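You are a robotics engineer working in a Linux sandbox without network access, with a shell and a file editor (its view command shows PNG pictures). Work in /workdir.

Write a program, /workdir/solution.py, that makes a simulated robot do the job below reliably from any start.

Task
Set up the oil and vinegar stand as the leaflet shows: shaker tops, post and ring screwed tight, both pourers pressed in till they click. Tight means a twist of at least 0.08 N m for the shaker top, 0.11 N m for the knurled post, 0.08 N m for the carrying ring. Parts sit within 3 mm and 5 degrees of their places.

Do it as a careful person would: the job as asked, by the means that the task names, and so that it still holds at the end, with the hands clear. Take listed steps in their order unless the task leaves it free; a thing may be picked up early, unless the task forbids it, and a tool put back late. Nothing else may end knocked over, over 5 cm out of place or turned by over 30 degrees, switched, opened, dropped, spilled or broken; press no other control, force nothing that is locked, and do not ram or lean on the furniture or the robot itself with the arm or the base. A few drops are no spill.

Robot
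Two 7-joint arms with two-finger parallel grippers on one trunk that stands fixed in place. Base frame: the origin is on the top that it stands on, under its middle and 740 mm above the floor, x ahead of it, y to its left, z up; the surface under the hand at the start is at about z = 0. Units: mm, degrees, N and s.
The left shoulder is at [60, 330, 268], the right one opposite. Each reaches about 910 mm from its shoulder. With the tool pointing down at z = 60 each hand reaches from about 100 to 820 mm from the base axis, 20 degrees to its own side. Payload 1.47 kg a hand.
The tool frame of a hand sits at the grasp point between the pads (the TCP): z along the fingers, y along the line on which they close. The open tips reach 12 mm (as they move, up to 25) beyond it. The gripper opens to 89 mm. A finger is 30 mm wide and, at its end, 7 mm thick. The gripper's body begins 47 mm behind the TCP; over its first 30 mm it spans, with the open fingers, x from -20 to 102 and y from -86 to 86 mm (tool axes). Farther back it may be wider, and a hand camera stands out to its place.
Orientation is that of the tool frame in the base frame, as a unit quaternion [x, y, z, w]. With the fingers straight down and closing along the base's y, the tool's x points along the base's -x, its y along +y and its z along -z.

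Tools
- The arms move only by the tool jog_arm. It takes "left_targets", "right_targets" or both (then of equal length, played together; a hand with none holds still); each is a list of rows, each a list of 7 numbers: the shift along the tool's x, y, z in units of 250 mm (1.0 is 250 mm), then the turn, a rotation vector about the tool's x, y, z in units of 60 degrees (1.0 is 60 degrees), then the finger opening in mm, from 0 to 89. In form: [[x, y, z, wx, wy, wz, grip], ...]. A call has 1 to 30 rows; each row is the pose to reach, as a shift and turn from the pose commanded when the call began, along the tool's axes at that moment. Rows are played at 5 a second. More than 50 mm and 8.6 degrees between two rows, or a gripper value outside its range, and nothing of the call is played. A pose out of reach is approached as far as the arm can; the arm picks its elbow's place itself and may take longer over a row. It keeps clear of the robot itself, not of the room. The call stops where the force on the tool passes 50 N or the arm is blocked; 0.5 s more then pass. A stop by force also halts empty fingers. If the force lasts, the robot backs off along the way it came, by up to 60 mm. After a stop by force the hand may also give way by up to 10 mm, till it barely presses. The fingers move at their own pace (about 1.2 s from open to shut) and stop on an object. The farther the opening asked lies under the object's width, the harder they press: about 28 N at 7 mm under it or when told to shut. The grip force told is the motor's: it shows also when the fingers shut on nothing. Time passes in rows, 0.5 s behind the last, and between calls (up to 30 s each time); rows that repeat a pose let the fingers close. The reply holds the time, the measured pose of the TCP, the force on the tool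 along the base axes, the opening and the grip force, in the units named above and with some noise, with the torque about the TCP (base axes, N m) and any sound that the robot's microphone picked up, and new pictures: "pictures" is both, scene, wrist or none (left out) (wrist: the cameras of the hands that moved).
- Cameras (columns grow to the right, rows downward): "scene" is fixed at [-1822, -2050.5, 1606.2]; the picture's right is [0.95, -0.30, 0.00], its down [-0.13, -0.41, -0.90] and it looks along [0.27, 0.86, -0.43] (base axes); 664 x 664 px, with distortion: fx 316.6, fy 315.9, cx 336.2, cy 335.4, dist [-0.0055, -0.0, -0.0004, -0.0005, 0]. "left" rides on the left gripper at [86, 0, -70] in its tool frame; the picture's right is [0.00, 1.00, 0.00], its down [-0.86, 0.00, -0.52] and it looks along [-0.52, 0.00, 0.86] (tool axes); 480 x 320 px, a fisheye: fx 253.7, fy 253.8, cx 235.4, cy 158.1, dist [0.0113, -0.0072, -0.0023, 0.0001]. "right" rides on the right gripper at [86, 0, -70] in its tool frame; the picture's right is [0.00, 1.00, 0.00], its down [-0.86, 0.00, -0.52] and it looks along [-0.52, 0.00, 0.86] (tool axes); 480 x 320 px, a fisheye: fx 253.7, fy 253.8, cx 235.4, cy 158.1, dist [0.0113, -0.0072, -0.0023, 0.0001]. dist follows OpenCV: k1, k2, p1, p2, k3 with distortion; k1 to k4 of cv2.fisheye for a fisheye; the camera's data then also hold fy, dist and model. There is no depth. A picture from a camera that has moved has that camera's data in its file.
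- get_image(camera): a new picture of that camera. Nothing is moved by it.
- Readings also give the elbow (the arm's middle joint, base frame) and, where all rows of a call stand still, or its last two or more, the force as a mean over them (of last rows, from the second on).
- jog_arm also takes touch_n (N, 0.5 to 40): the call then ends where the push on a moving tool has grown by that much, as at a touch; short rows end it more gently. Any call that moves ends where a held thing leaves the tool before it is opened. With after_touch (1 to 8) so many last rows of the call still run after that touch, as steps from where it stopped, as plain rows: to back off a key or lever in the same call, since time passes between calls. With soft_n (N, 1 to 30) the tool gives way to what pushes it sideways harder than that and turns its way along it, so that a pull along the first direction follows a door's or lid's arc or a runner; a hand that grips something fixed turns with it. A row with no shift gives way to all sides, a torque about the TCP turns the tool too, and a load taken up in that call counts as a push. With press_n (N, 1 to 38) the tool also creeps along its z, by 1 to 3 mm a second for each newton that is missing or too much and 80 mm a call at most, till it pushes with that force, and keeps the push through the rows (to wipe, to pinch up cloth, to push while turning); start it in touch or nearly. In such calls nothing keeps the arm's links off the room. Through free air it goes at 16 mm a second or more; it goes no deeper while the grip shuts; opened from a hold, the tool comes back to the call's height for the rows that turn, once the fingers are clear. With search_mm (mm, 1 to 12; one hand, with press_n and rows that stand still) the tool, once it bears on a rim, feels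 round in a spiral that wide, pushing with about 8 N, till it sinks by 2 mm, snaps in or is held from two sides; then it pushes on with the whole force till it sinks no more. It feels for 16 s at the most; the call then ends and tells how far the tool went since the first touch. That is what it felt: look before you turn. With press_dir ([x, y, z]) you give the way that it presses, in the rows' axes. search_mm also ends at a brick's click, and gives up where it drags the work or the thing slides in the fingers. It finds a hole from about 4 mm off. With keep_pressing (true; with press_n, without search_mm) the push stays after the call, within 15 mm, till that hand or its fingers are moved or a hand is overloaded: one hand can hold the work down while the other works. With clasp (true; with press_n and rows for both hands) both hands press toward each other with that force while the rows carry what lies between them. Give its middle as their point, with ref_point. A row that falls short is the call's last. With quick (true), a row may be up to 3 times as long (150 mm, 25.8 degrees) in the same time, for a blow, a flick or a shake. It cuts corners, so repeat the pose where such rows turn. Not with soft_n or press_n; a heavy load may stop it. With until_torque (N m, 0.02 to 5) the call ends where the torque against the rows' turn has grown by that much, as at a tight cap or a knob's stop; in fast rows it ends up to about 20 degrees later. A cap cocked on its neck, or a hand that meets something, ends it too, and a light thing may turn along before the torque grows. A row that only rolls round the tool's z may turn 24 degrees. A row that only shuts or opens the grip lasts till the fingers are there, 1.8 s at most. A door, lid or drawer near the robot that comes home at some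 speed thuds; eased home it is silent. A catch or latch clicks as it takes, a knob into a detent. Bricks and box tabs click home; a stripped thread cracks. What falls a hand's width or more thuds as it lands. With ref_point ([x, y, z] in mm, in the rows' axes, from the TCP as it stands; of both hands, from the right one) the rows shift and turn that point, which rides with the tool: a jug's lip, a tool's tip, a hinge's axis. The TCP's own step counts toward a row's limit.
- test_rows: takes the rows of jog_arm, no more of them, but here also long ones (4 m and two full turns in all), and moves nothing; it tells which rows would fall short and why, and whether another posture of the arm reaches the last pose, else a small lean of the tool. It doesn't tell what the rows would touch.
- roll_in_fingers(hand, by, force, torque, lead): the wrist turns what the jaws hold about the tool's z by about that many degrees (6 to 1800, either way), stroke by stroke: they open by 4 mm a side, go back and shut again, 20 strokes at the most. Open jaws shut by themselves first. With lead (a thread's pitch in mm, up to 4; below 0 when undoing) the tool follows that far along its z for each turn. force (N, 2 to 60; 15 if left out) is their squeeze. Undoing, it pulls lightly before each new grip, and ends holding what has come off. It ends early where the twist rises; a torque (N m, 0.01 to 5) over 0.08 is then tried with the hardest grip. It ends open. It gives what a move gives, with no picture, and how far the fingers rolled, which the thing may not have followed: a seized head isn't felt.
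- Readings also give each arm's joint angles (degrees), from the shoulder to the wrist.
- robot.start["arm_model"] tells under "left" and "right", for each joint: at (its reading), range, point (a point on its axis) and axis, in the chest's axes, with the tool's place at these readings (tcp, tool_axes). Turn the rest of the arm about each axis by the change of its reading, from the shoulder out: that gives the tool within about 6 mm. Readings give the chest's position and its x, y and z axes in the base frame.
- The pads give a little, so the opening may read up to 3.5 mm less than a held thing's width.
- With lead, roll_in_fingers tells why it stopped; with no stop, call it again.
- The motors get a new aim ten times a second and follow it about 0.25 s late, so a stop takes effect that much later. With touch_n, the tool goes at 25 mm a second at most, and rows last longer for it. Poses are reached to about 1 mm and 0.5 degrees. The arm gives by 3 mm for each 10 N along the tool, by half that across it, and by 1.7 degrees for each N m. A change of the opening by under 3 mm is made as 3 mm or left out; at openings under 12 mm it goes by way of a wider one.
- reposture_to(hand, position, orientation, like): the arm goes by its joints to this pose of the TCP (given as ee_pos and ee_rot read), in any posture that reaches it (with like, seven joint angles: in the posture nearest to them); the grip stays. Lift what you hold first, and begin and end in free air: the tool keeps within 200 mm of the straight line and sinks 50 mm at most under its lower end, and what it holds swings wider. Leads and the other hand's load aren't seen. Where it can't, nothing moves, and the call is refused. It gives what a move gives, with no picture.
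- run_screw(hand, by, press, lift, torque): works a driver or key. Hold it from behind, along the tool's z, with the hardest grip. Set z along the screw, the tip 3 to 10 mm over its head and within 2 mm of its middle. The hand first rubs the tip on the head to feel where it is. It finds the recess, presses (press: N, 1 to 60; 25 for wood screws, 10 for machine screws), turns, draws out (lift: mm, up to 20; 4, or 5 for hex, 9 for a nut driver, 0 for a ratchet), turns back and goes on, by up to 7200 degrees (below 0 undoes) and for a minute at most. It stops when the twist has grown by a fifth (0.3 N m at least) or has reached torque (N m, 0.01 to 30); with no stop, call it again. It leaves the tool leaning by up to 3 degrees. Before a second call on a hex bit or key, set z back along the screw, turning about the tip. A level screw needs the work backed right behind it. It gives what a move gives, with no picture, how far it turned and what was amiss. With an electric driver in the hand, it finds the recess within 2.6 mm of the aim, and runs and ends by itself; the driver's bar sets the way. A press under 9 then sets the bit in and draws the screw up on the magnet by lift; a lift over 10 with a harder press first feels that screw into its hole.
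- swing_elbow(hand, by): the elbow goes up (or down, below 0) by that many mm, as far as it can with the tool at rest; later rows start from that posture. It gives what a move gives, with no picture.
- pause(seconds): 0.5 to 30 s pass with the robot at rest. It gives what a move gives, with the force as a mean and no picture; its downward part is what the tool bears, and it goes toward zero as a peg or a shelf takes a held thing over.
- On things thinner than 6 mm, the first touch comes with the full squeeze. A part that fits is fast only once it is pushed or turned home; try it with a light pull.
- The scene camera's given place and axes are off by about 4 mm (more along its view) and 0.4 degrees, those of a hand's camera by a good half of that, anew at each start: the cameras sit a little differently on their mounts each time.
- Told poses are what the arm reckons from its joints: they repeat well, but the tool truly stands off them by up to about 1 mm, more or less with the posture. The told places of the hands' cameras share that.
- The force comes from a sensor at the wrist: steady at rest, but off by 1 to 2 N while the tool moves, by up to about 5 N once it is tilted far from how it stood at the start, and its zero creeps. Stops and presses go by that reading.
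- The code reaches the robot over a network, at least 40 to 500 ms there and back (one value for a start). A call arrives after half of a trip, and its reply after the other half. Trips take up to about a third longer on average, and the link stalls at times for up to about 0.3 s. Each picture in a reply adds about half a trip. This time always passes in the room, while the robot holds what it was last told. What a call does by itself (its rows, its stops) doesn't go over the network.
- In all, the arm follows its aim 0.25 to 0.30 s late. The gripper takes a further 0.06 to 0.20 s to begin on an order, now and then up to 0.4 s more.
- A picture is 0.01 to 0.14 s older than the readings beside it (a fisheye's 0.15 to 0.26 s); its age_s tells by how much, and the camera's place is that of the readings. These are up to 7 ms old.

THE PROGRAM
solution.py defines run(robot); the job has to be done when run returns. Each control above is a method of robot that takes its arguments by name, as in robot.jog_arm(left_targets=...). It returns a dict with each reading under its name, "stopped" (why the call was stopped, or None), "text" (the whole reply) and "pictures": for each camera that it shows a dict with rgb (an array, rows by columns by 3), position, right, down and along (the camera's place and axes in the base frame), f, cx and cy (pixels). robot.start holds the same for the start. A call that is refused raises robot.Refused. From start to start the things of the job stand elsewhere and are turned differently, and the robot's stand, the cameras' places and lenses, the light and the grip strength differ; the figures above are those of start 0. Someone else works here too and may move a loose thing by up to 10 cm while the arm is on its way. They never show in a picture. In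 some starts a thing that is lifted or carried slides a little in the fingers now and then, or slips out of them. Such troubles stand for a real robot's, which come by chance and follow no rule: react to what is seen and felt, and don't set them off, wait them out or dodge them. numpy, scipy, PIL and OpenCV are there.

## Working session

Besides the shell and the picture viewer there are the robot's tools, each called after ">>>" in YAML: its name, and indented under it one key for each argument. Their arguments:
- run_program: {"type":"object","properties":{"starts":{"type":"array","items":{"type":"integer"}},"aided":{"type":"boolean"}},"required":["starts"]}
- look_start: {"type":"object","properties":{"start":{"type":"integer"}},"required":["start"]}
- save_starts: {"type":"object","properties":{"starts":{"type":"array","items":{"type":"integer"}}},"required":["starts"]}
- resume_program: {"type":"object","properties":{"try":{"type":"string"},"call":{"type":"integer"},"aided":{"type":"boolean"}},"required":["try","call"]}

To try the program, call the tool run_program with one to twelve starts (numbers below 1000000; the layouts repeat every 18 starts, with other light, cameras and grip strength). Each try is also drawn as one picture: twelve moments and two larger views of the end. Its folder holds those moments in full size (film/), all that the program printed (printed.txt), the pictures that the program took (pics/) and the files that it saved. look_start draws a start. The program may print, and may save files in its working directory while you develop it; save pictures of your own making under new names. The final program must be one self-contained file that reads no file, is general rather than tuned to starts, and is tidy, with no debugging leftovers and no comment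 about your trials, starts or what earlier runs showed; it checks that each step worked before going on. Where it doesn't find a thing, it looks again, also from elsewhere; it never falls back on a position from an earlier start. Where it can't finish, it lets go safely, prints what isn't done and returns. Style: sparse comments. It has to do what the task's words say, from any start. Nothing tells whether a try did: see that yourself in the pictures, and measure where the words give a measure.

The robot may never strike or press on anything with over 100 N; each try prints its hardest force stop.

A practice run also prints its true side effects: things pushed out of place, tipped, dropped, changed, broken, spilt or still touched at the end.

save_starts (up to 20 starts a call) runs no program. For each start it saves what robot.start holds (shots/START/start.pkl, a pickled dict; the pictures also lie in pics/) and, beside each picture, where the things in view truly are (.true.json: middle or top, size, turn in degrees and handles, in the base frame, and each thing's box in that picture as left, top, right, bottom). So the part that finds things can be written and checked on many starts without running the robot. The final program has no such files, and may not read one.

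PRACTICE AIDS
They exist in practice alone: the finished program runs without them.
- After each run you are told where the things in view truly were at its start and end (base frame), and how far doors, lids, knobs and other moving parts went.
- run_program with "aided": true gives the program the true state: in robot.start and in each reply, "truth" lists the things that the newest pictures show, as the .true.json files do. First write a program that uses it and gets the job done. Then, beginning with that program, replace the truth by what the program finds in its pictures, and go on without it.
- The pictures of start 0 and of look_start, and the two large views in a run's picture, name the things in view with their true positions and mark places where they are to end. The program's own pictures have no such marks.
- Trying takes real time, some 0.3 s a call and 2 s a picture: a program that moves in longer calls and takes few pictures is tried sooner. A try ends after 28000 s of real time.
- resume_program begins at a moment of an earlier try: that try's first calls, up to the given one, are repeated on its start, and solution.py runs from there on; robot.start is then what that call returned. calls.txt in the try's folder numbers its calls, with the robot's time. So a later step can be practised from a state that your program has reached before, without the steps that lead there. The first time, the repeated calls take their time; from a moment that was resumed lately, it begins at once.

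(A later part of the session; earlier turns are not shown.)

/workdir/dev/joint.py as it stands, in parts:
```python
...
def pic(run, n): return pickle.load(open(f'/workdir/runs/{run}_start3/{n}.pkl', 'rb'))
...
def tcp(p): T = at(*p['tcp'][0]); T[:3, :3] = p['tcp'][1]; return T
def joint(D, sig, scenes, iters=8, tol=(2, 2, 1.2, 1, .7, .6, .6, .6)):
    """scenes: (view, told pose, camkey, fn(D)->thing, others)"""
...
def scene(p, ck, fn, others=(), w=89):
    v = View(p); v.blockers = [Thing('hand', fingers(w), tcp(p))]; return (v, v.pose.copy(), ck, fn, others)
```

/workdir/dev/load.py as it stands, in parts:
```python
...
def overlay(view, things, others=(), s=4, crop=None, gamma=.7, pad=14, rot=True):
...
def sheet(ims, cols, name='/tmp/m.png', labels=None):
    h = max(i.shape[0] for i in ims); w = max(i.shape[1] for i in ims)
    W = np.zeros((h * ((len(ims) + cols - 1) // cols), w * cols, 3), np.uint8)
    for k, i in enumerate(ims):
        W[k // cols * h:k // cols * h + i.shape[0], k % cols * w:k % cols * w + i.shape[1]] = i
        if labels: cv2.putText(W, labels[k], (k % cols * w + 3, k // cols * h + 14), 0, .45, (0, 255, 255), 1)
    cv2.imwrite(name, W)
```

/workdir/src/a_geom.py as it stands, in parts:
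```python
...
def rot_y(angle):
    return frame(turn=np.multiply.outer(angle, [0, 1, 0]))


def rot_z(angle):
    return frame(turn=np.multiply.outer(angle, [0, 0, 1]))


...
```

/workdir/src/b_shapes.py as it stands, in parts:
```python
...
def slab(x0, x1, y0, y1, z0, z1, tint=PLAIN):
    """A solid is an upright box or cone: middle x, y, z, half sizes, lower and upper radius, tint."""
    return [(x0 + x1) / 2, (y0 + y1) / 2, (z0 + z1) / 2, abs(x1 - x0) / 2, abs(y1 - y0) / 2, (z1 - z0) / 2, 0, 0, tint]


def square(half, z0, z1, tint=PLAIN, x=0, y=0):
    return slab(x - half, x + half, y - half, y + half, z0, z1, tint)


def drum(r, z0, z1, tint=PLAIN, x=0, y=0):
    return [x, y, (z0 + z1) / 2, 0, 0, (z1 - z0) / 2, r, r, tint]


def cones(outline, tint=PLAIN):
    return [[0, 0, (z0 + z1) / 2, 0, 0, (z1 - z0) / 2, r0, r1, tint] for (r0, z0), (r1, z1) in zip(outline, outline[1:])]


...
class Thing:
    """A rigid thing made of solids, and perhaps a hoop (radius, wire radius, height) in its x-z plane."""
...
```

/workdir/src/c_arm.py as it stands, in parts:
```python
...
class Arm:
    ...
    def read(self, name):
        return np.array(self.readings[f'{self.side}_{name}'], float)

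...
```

View /tmp/m.png

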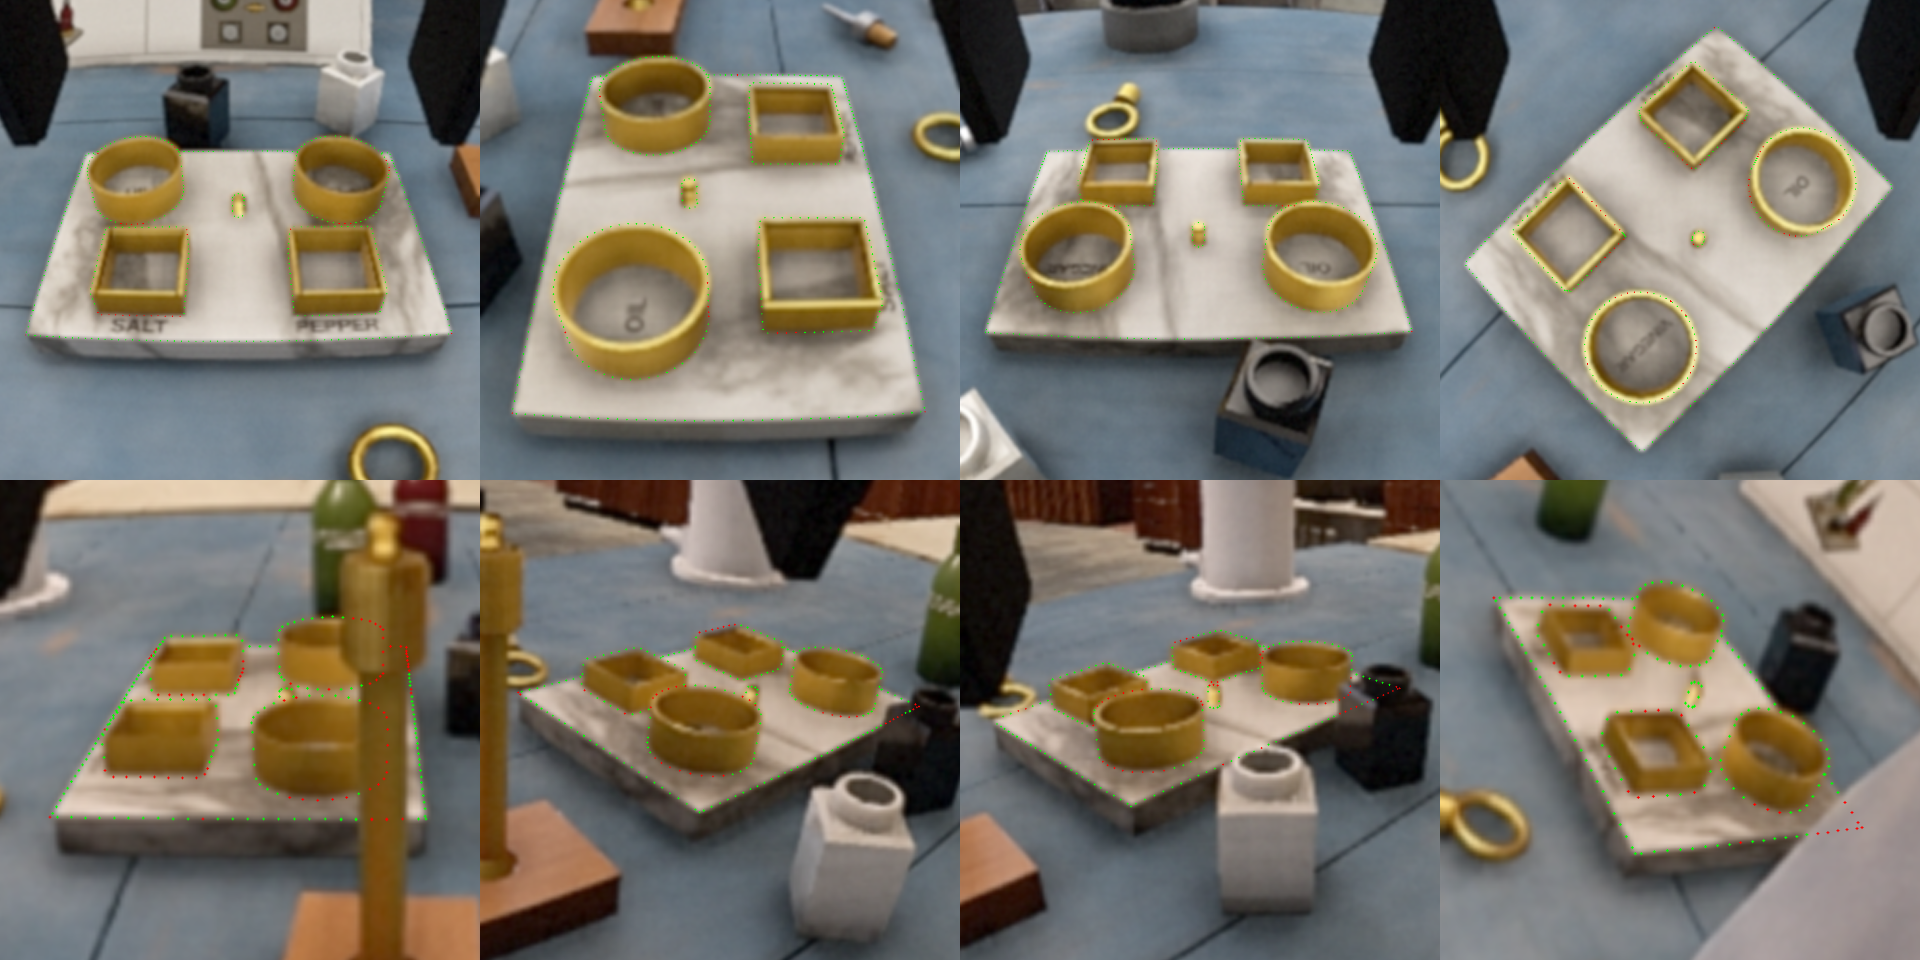

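```bash
cd /workdir; cat > dev/dims2.py <<'EOF'
exec(open('/workdir/dev/joint.py').read())
C = pickle.load(open('/tmp/D.pkl', 'rb')); C = {k: v for k, v in C.items() if k[1:2] == '_'}
ims = []
def go(D, fn, pics, fixed=()):
    sig = {k: 2 for k in D if k not in fixed}; D.update(C)
    sc = [scene(pic(*n.split('/')), c + '_', fn, w=w) for n, c, w in pics]
    joint(D, sig, sc)
    ims.extend(overlay(s[0], [fn(D)], crop=400, s=6, pad=8) for s in sc[:4])
def lie(d): return at(d['x'], d['y'], d['z']) @ rot_z(d['az']) @ rot_y(d['tilt'])
go(dict(x=339, y=270, R=23, z1=70, r2=21, z2=81, r3=16.5, z3=89, z4=95, rn=11, H=116, rm=8), lambda d: Thing('b', cones([(d['R'], 0), (d['R'] - .01, d['z1']), (d['r2'], d['z2']), (d['r3'], d['z3']), (d['rn'], d['z4'])], YELLOW) + [drum(d['rn'], d['z4'], d['H'], YELLOW), drum(d['rm'], 100, d['H'], HOLE)], at(d['x'], d['y'])), [('017/oil', 'l', 89), ('011/c270', 'l', 50), ('017/vin', 'l', 89), ('017/pl0', 'l', 89)], ('z2', 'z3'))
go(dict(x=358, y=-142, rf=9, zf=14, rr=6, z1=106, z2=128, rk=10, rs=4, H=140), lambda d: Thing('b', [drum(d['rf'], 0, d['zf'], YELLOW), drum(d['rr'], d['zf'], d['z1'], YELLOW), drum(d['rk'], d['z1'], d['z2'], YELLOW), drum(d['rs'], d['z2'], d['H'], YELLOW)], at(d['x'], d['y'], 5)), [('017/post', 'r', 89), ('017/post2', 'r', 89), ('017/salt', 'r', 89), ('017/pl0', 'l', 89)])
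go(dict(x=440, y=-34, a=135, w=17, h=45, rn=13, H=57, rm=10.5), lambda d: Thing('b', [square(d['w'], 0, d['h']), drum(d['rn'], d['h'], d['H']), drum(d['rm'], d['h'], d['H'], HOLE)], at(d['x'], d['y']) @ rot_z(d['a'])), [('017/salt', 'r', 89), ('017/post2', 'r', 89), ('017/pl2', 'l', 89), ('017/post', 'r', 89)])
go(dict(x=212, y=-271, r=16.5, H=15), lambda d: Thing('b', [drum(d['r'], 0, d['H'])], at(d['x'], d['y'])), [('017/top', 'r', 89), ('017/mast1', 'r', 89), ('017/post', 'r', 89), ('017/pl4', 'l', 89)])
go(dict(x=542 - 6.4, y=-191 - 30.3, z=11, az=78, tilt=90, r0=6.5, r1=7.4, z1=16, z2=28, rc=11, rs=3.8, rt=2, H=62), lambda d: Thing('b', cones([(d['r0'], 0), (d['r1'], d['z1'])], YELLOW) + [drum(d['r0'], 0, .01, YELLOW), drum(d['rc'], d['z1'], d['z2']), drum(d['rt'], d['H'] - .01, d['H'])] + cones([(d['rs'], d['z2']), (d['rt'], d['H'])]), lie(d)), [('017/pour', 'r', 89), ('017/pour2', 'r', 89), ('013/a0', 'r', 45), ('017/post', 'r', 89)], ('tilt',))
go(dict(x=172 - 27, y=-12 + 8.3, z=11, az=-17, tilt=98, rs=9, z1=15, R=18, r=3.5, zc=35.5), lambda d: Thing('b', [drum(d['rs'], 0, d['z1'], YELLOW)], lie(d) @ rot_z(90), (d['R'], d['r'], d['zc'])), [('017/ring', 'r', 89), ('017/mast1', 'r', 89), ('017/pl0', 'l', 89), ('017/pl1', 'l', 89)], ('tilt',))
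sheet([ims[i * 4 + j] for j in range(4) for i in range(6)], 6)
im = cv2.imread('/tmp/m.png'); cv2.imwrite('/tmp/m.png', cv2.resize(im, None, fx=.83, fy=.83, interpolation=cv2.INTER_AREA))
EOF
python dev/dims2.py
```

```text
x=339.01(0.21) y=269.85(0.10) R=22.32(0.17) z1=70.29(1.80) r2=20.84(0.43) r3=16.12(0.71) z4=94.97(1.11) rn=10.75(0.16) H=116.09(0.22) rm=8.57(0.14)
[0.35 0.2  0.68 0.5 ]
x=357.54(0.19) y=-141.83(0.14) rf=8.58(0.54) zf=13.69(0.98) rr=5.77(0.11) z1=105.98(0.36) z2=129.40(0.43) rk=9.86(0.20) rs=3.09(0.39) H=139.12(0.55)
[0.4  0.26 0.21 0.28]
x=440.30(0.08) y=-34.28(0.09) a=134.90(0.38) w=17.08(0.08) h=45.85(0.18) rn=12.23(0.11) H=57.03(0.15) rm=9.56(0.15)
[0.38 0.35 0.36 0.51]
x=211.71(0.29) y=-271.00(0.19) r=15.78(0.15) H=14.82(0.24)
[0.45 0.26 0.78 0.27]
x=535.81(0.16) y=-221.83(0.28) z=10.85(0.24) az=77.96(0.22) r0=5.63(0.25) r1=7.78(0.39) z1=17.43(0.32) z2=28.49(0.32) rc=10.88(0.15) rs=3.58(0.24) rt=1.13(0.17) H=62.39(0.37)
[0.73 0.52 0.65 0.36]
x=144.58(0.21) y=-4.42(0.20) z=10.63(0.25) az=-17.14(0.37) rs=8.70(0.16) z1=13.48(0.32) R=16.70(0.08) r=2.41(0.07) zc=35.97(0.24)
[0.51 0.25 0.39 0.27]
```

View /tmp/m.png

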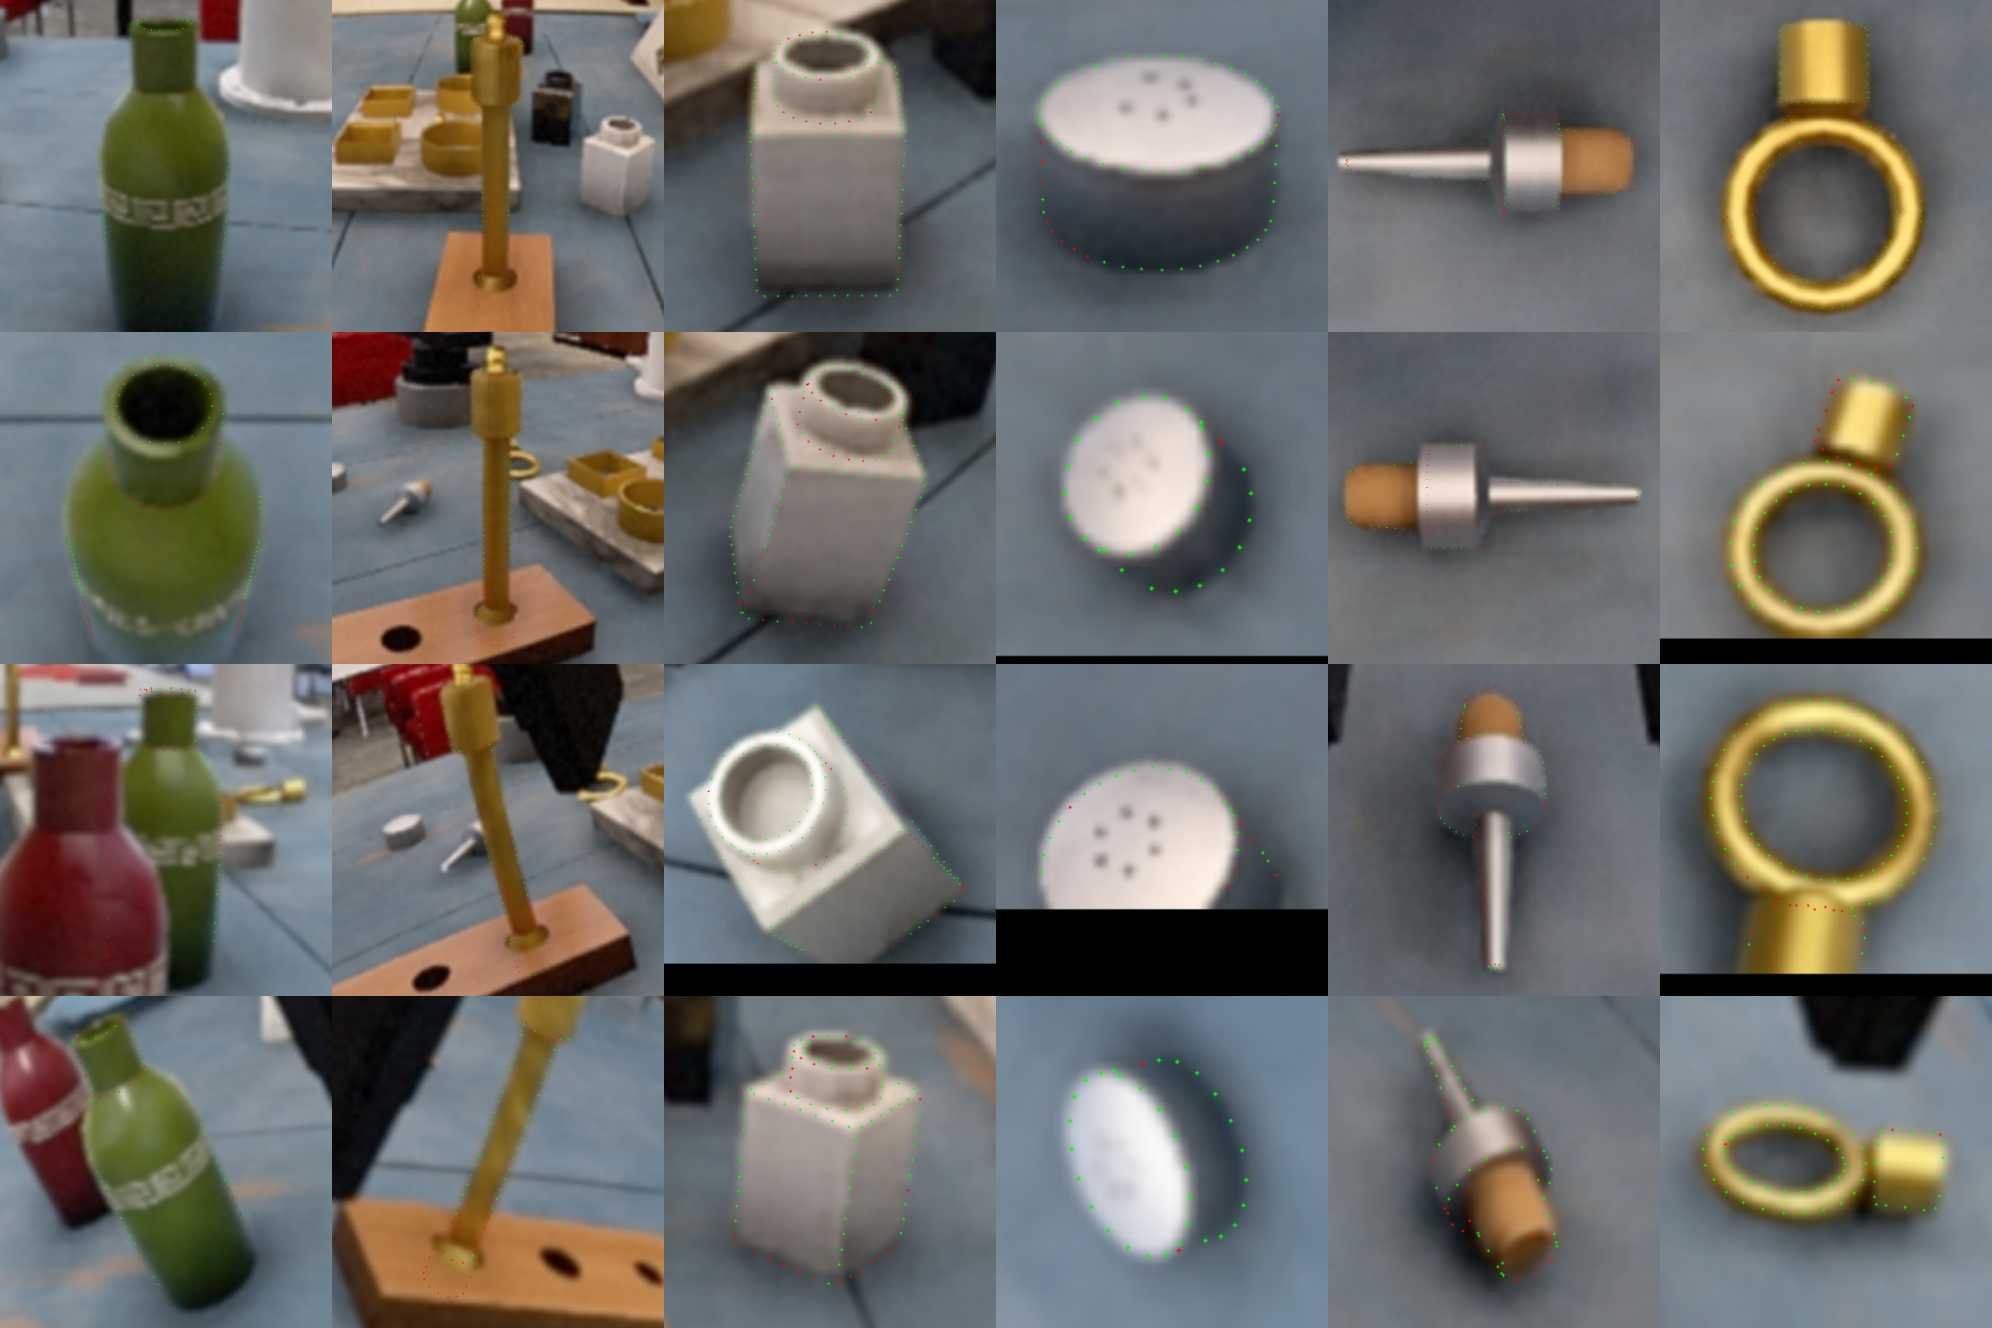

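```bash
cd /workdir; cat > dev/dims3.py <<'EOF'
exec(open('/workdir/dev/joint.py').read())
C = pickle.load(open('/tmp/D.pkl', 'rb')); C = {k: v for k, v in C.items() if k[1:2] == '_'}
D = dict(xa=15, xb=15, yi=44.5, yo=51.5, tip=12., z0=0., yi2=45.5, yo2=56, xa2=15, xb2=15); D.update(C)
def mkfn(p):
    return lambda d: Thing('f', [s for k in (1, -1) for s in (slab(-d['xb'], d['xa'], k * d['yi'], k * d['yo'], -22, d['tip'], DARK), slab(-d['xb2'], d['xa2'], k * d['yi2'], k * d['yo2'], -22, d['z0'], DARK))], tcp(p))
sc = []
for n, c in (('pl0', 'l'), ('pl1', 'l'), ('pl4', 'l'), ('pour', 'r'), ('pour2', 'r'), ('ring', 'r')):
    p = pic('017', n); s = scene(p, c + '_', mkfn(p)); s[0].blockers = []; sc.append(s)
    print(inv(tcp(p)) @ s[1])if n in('pl0','pour') else 0
joint(D, {k: 2 for k in D if k not in C}, sc)
ims = []
for s in (sc[1], sc[3]):
    im = overlay(s[0], [s[3](D)], s=6, gamma=.45)
    ims += [im[:800, 400:1100], im[:800, 1830:2530]]
sheet(ims, 2)
EOF
python dev/dims3.py
```

```text
[[ -0.    -0.86  -0.52  87.1 ]
 [  1.    -0.    -0.     0.2 ]
 [ -0.    -0.52   0.86 -69.76]
 [  0.     0.     0.     1.  ]]
[[  0.    -0.86  -0.52  84.85]
 [  1.    -0.     0.    -1.37]
 [ -0.    -0.52   0.86 -70.83]
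 [  0.     0.     0.     1.  ]]
xa=13.79(0.34) xb=16.01(0.52) yi=45.50(0.23) yo=53.23(0.25) tip=12.06(0.40) z0=0.60(0.39) yi2=45.35(0.26) yo2=56.09(0.23) xa2=14.80(0.36) xb2=15.66(0.60)
[0.32 0.53 0.2  0.76 0.82 0.76]
```

View /tmp/m.png

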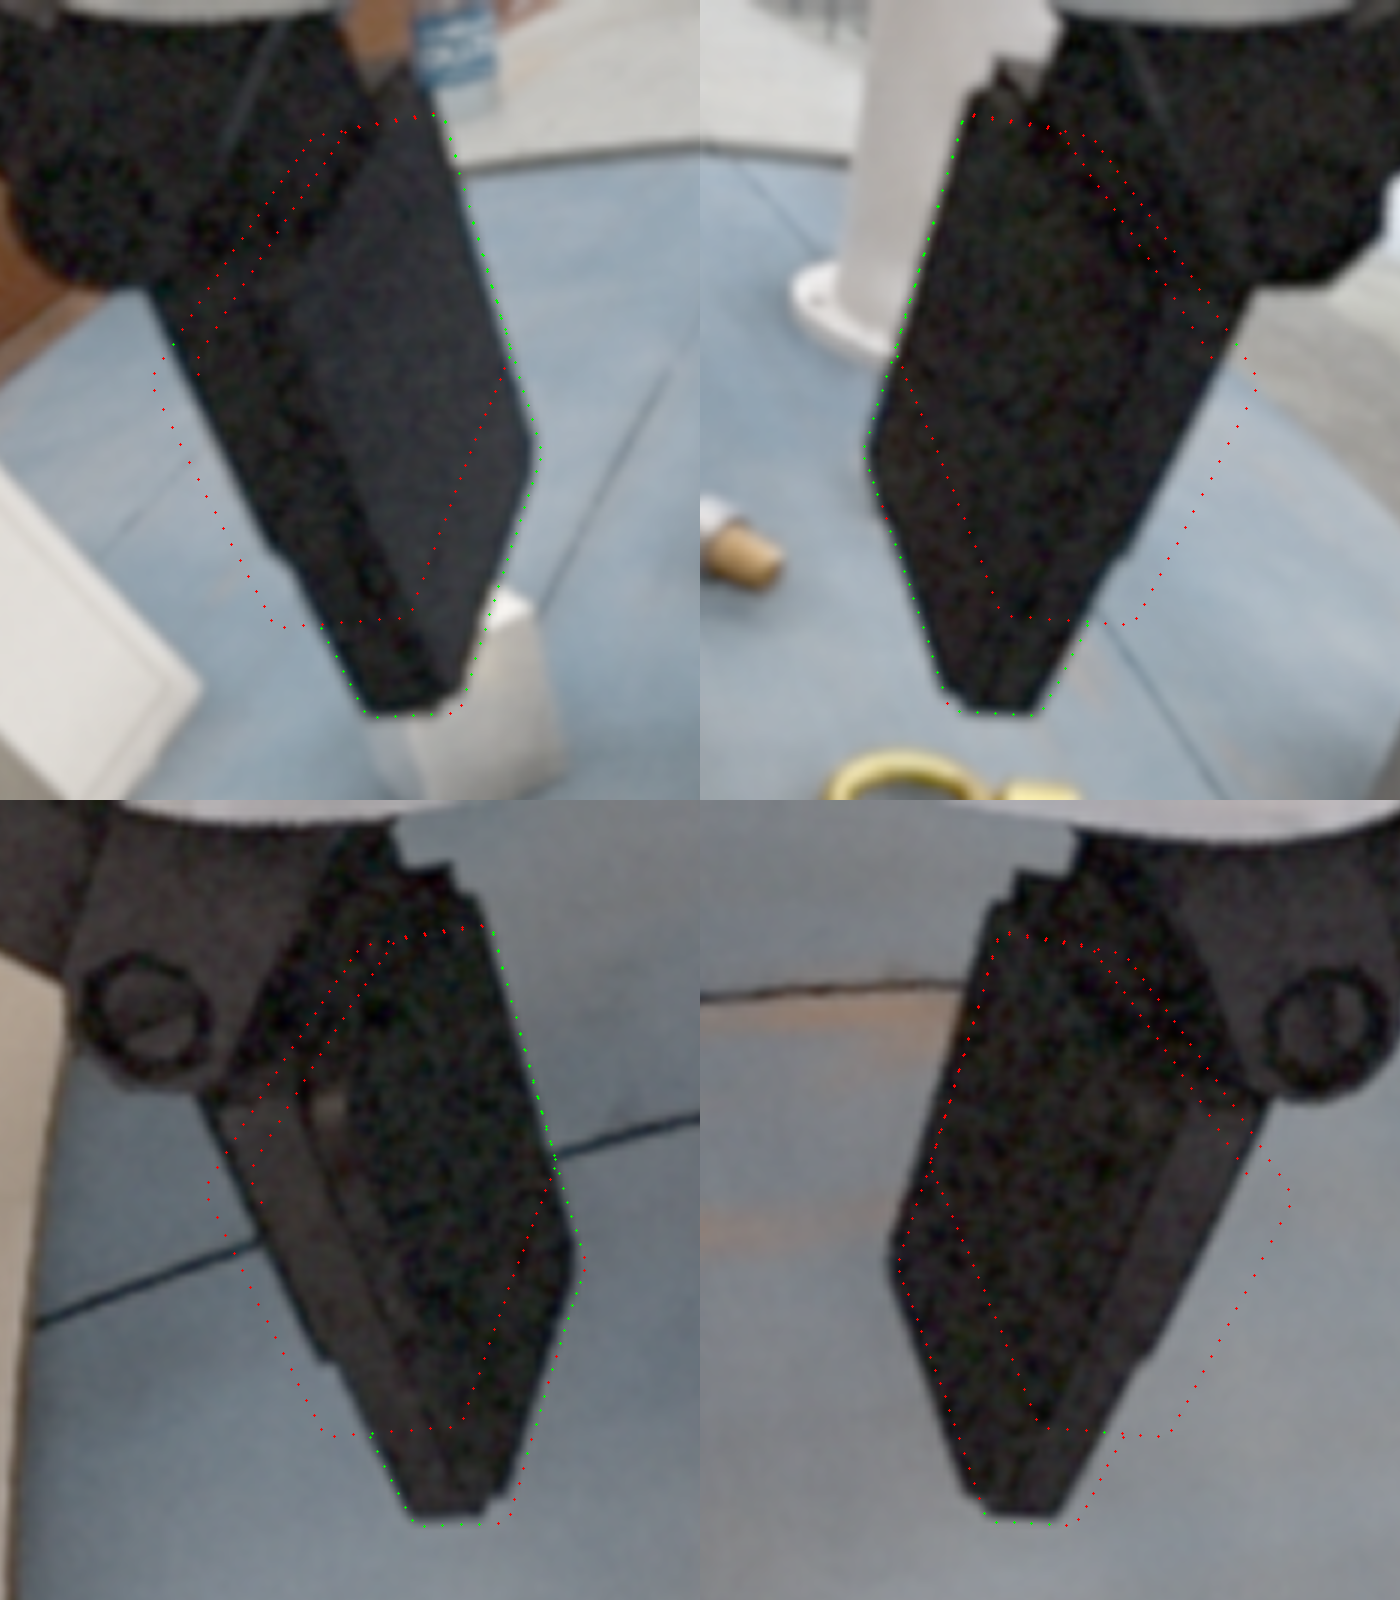

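```bash
cd /workdir; ls; ls src dev runs; cat src/a_geom.py src/b_shapes.py
```

```text
dev
pics
runs
shots
solution.py
src
start0
dev:
base.py
cam.py
dims.py
dims2.py
dims3.py
e1.py
ex.py
joint.py
kin.py
last.sh
lib
load.py
mk.sh
mont.py
t1.py
t2.py
t3.py

runs:
002_start7
003_start3
004_start3
005_start3
006_start3
007_start3
008_start3
009_start3
010_start3
011_start3
012_start3
013_start3
014_start3
015_start3
016_start3
017_start3

src:
a_geom.py
b_shapes.py
c_arm.py
d_view.py
"""Sets up the oil and vinegar stand: finds the parts with the hand cameras, then fits them in the leaflet's order."""
import cv2
import numpy as np
from scipy.sparse.csgraph import dijkstra
from scipy.spatial.transform import Rotation

HANDS = ('left', 'right')
OPEN = 89.0
RNG = np.random.default_rng(0)


class Trouble(Exception):
    """A step did not go as planned."""


# ---------------------------------------------------------------- poses (4 x 4, mm and degrees)

def unit(v):
    return v / (np.linalg.norm(v, axis=-1, keepdims=True) + 1e-12)


def frame(position=(0, 0, 0), turn=(0, 0, 0)):
    position, turn = np.broadcast_arrays(np.asarray(position, float), np.asarray(turn, float))
    T = np.tile(np.eye(4), turn.shape[:-1] + (1, 1))
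    T[..., :3, :3] = Rotation.from_rotvec(np.radians(turn).reshape(-1, 3)).as_matrix().reshape(turn.shape + (3,))
    T[..., :3, 3] = position
    return T


def at(x=0, y=0, z=0):
    return frame(np.stack(np.broadcast_arrays(x, y, z), -1))


def rot_y(angle):
    return frame(turn=np.multiply.outer(angle, [0, 1, 0]))


def rot_z(angle):
    return frame(turn=np.multiply.outer(angle, [0, 0, 1]))


def turn_of(T):
    return Rotation.from_matrix(T[..., :3, :3]).as_rotvec(degrees=True)


def inv(T):
    return np.linalg.inv(T)


def apply(T, points):
    return points @ np.swapaxes(T[..., :3, :3], -1, -2) + T[..., None, :3, 3]


def length(v):
    return np.linalg.norm(v, axis=-1)


def angle_between(a, b):
    return np.degrees(np.arccos(np.clip(np.sum(unit(a) * unit(b), -1), -1, 1)))


def pointing_down(yaw, pitch=0):
    """A positive pitch raises the camera's side of the hand."""
    return rot_z(yaw) @ rot_y(180 + np.asarray(pitch))


def between(A, B, step, angle):
    """Poses on the straight way from A to B, without A."""
    D = inv(A) @ B
    shift, turn = D[:3, 3], turn_of(D)
    n = int(max(length(shift) / step, length(turn) / angle)) + 1
    share = np.arange(1, n + 1)[:, None] / n
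    return A @ frame(share * shift, share * turn)


# ---------------------------------------------------------------- shapes

# How a material stands out at its outline: the change of red, green and blue. PLAIN takes any contrast.
PLAIN, YELLOW, RED, DARK, HOLE = range(5)
TINTS = np.array([[0, 0, 0], [.7, .7, -1.4], [1.4, -.7, -.7], [-.6, -.6, -.6], [-.6, -.6, -.6]])


def slab(x0, x1, y0, y1, z0, z1, tint=PLAIN):
    """A solid is an upright box or cone: middle x, y, z, half sizes, lower and upper radius, tint."""
    return [(x0 + x1) / 2, (y0 + y1) / 2, (z0 + z1) / 2, abs(x1 - x0) / 2, abs(y1 - y0) / 2, (z1 - z0) / 2, 0, 0, tint]


def square(half, z0, z1, tint=PLAIN, x=0, y=0):
    return slab(x - half, x + half, y - half, y + half, z0, z1, tint)


def drum(r, z0, z1, tint=PLAIN, x=0, y=0):
    return [x, y, (z0 + z1) / 2, 0, 0, (z1 - z0) / 2, r, r, tint]


def cones(outline, tint=PLAIN):
    return [[0, 0, (z0 + z1) / 2, 0, 0, (z1 - z0) / 2, r0, r1, tint] for (r0, z0), (r1, z1) in zip(outline, outline[1:])]


def distance_to(solids, points):
    d = points[:, None] - solids[:, :3]
    radius = solids[:, 6] + (solids[:, 7] - solids[:, 6]) * np.clip(.5 + .5 * d[..., 2] / solids[:, 5], 0, 1)
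    dx, dy, dz = np.moveaxis(np.abs(d) - solids[:, 3:6], -1, 0)
    across = np.hypot(np.maximum(dx, 0), np.maximum(dy, 0)) + np.minimum(np.maximum(dx, dy), 0) - radius
    return (np.hypot(np.maximum(across, 0), np.maximum(dz, 0)) + np.minimum(np.maximum(across, dz), 0)).min(-1)


def along_line(a, b, spacing):
    n = max(1, int(length(b - a) / spacing))
    return a + (np.arange(n)[:, None] + .5) / n * (b - a)


def round_about(radius, spacing):
    a = np.linspace(0, 2 * np.pi, max(8, int(2 * np.pi * radius / spacing)), endpoint=False)
    return np.c_[np.cos(a), np.sin(a), 0 * a]


def solid_edges(solid, eye, spacing):
    """Rows of point, direction, outward direction and tint along the edges of a solid that face the eye."""
    middle, (a, b, c, r0, r1, tint), up = solid[:3], solid[3:], np.array([0, 0, 1.])
    creases, lines = [], []
    if a:
        corners = middle + np.array([[a, b, 0], [-a, b, 0], [-a, -b, 0], [a, -b, 0]])
        for p, q in zip(corners, np.roll(corners, 1, 0)):
            face = unit(np.cross(up, q - p))
            creases += [(along_line(p, q, spacing) + c * end, face, end) for end in (up, -up)]
            creases.append((along_line(p - c * up, p + c * up, spacing), face, unit(p - q)))
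    else:
        if r0 == r1:
            ring = round_about(r0, spacing)
            creases += [(middle + r0 * ring + c * end, ring, end) for end in (up, -up)]
        e = eye - middle
        cosine = ((r0 + r1) / 2 + e[2] * (r1 - r0) / (2 * c)) / (np.hypot(*e[:2]) + 1e-9)
        for sign in (1, -1) if abs(cosine) < .98 else ():
            heading = np.arctan2(e[1], e[0]) + sign * np.arccos(cosine)
            side = np.array([np.cos(heading), np.sin(heading), 0])
            p, q = middle - c * up + r0 * side, middle + c * up + r1 * side
            lines.append((along_line(p, q, spacing), unit(q - p), side))
    for points, one, two in creases:
        points, one, two = np.broadcast_arrays(points, one, two)
        facing = [np.sum((eye - points) * face, 1) > 0 for face in (one, two)]
        keep = facing[0] | facing[1] if tint in (PLAIN, HOLE) else facing[0] ^ facing[1]
        lines.append((points[keep], np.cross(one, two)[keep], one[keep] if tint == HOLE else (one + two)[keep]))
    return [np.hstack(np.broadcast_arrays(*line, TINTS[int(tint)])) for line in lines]


class Thing:
    """A rigid thing made of solids, and perhaps a hoop (radius, wire radius, height) in its x-z plane."""

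    def __init__(self, name, solids, pose=None, hoop=None):
        self.name, self.solids, self.pose, self.hoop = name, np.array(solids, float), pose, hoop
        self.hull = self.solids
        if hoop:
            outer = hoop[0] + hoop[1]
            self.hull = np.vstack([self.solids, slab(-outer, outer, -hoop[1], hoop[1], hoop[2] - outer, hoop[2] + outer)])
        half = self.hull[:, 3:6] + self.hull[:, 6:8].max(1, keepdims=True) * [1, 1, 0]
        self.low, self.high = (self.hull[:, :3] - half).min(0), (self.hull[:, :3] + half).max(0)

    @property
    def middle(self):
        return apply(self.pose, (self.low + self.high)[None] / 2)[0]

    def distance(self, points, far=100, solids=None):
        local = apply(inv(self.pose), points.reshape(-1, 3))
        near = ((local > self.low - far) & (local < self.high + far)).all(1)
        d = np.full(len(local), 1e3)
        d[near] = distance_to(self.hull if solids is None else solids, local[near])
        return d.reshape(points.shape[:-1])

    def hides(self, points, eye):
        middle, size = self.middle, length(self.high - self.low) / 2
        way = unit(eye - points)
        nearest = np.sum((middle - points) * way, 1)
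        passing = length(points + nearest[:, None] * way - middle) < size
        steps = np.maximum(nearest[passing, None] - size, 0) + np.linspace(1, 2 * size, int(min(size, 70)))
        hidden = np.zeros(len(points), bool)
        samples = points[passing, None] + steps[..., None] * way[passing, None]
        hidden[passing] = (self.distance(samples, 0, self.solids) < -.3).any(1)
        return hidden

    def edges(self, eye, spacing):
        out = [line for solid in self.solids for line in solid_edges(solid, eye, spacing)]
        if self.hoop:
            ring = round_about(self.hoop[0], spacing)[:, [0, 2, 1]]
            core, tangent = ring * self.hoop[0] + [0, 0, self.hoop[2]], np.cross(ring, [0, 1, 0])
            for side in np.multiply.outer([1, -1], unit(np.cross(tangent, eye - core))):
                out.append(np.hstack(np.broadcast_arrays(core + self.hoop[1] * side, tangent, side, TINTS[YELLOW])))
        return np.vstack(out)

    def balls(self):
        out = []
        for x, y, z, a, b, c, r0, r1, _ in self.hull:
            r = max(a, b, r0, r1)
            if c > 2:
                out += [[x, y, z + dz, r] for dz in np.linspace(-1, 1, int(c / r) + 1) * max(c - r, 0)]
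        return np.array(out)


def tip_reach(opening):
    """How far the finger tips lie beyond the TCP."""
    return np.sqrt(55 ** 2 - (opening / 2 - 9) ** 2) - 30


def hand_balls(opening):
    tip, y = tip_reach(opening), opening / 2
    finger = [[x, y + 3.5, tip - 3.5, 3.5] for x in (-12, 0, 12)]
    finger += [[x, y + 6.5, tip - dz, 7] for x in (-9, 9) for dz in (18, 32, 46)]
    finger += [[0, y + 12, tip - 58, 15], [0, y + 31, tip - 73, 16], [0, 30, -68, 24], [0, 22, -110, 32]]
    body = [[0, 0, -68, 24], [-38, 0, -101, 24], [88, 0, -80, 24], [58, 0, -110, 18], [0, 0, -155, 48],
            [0, 0, -205, 42], [0, 0, -250, 45]]
    return np.vstack([finger, np.multiply(finger, [1, -1, 1, 1]), body])
```

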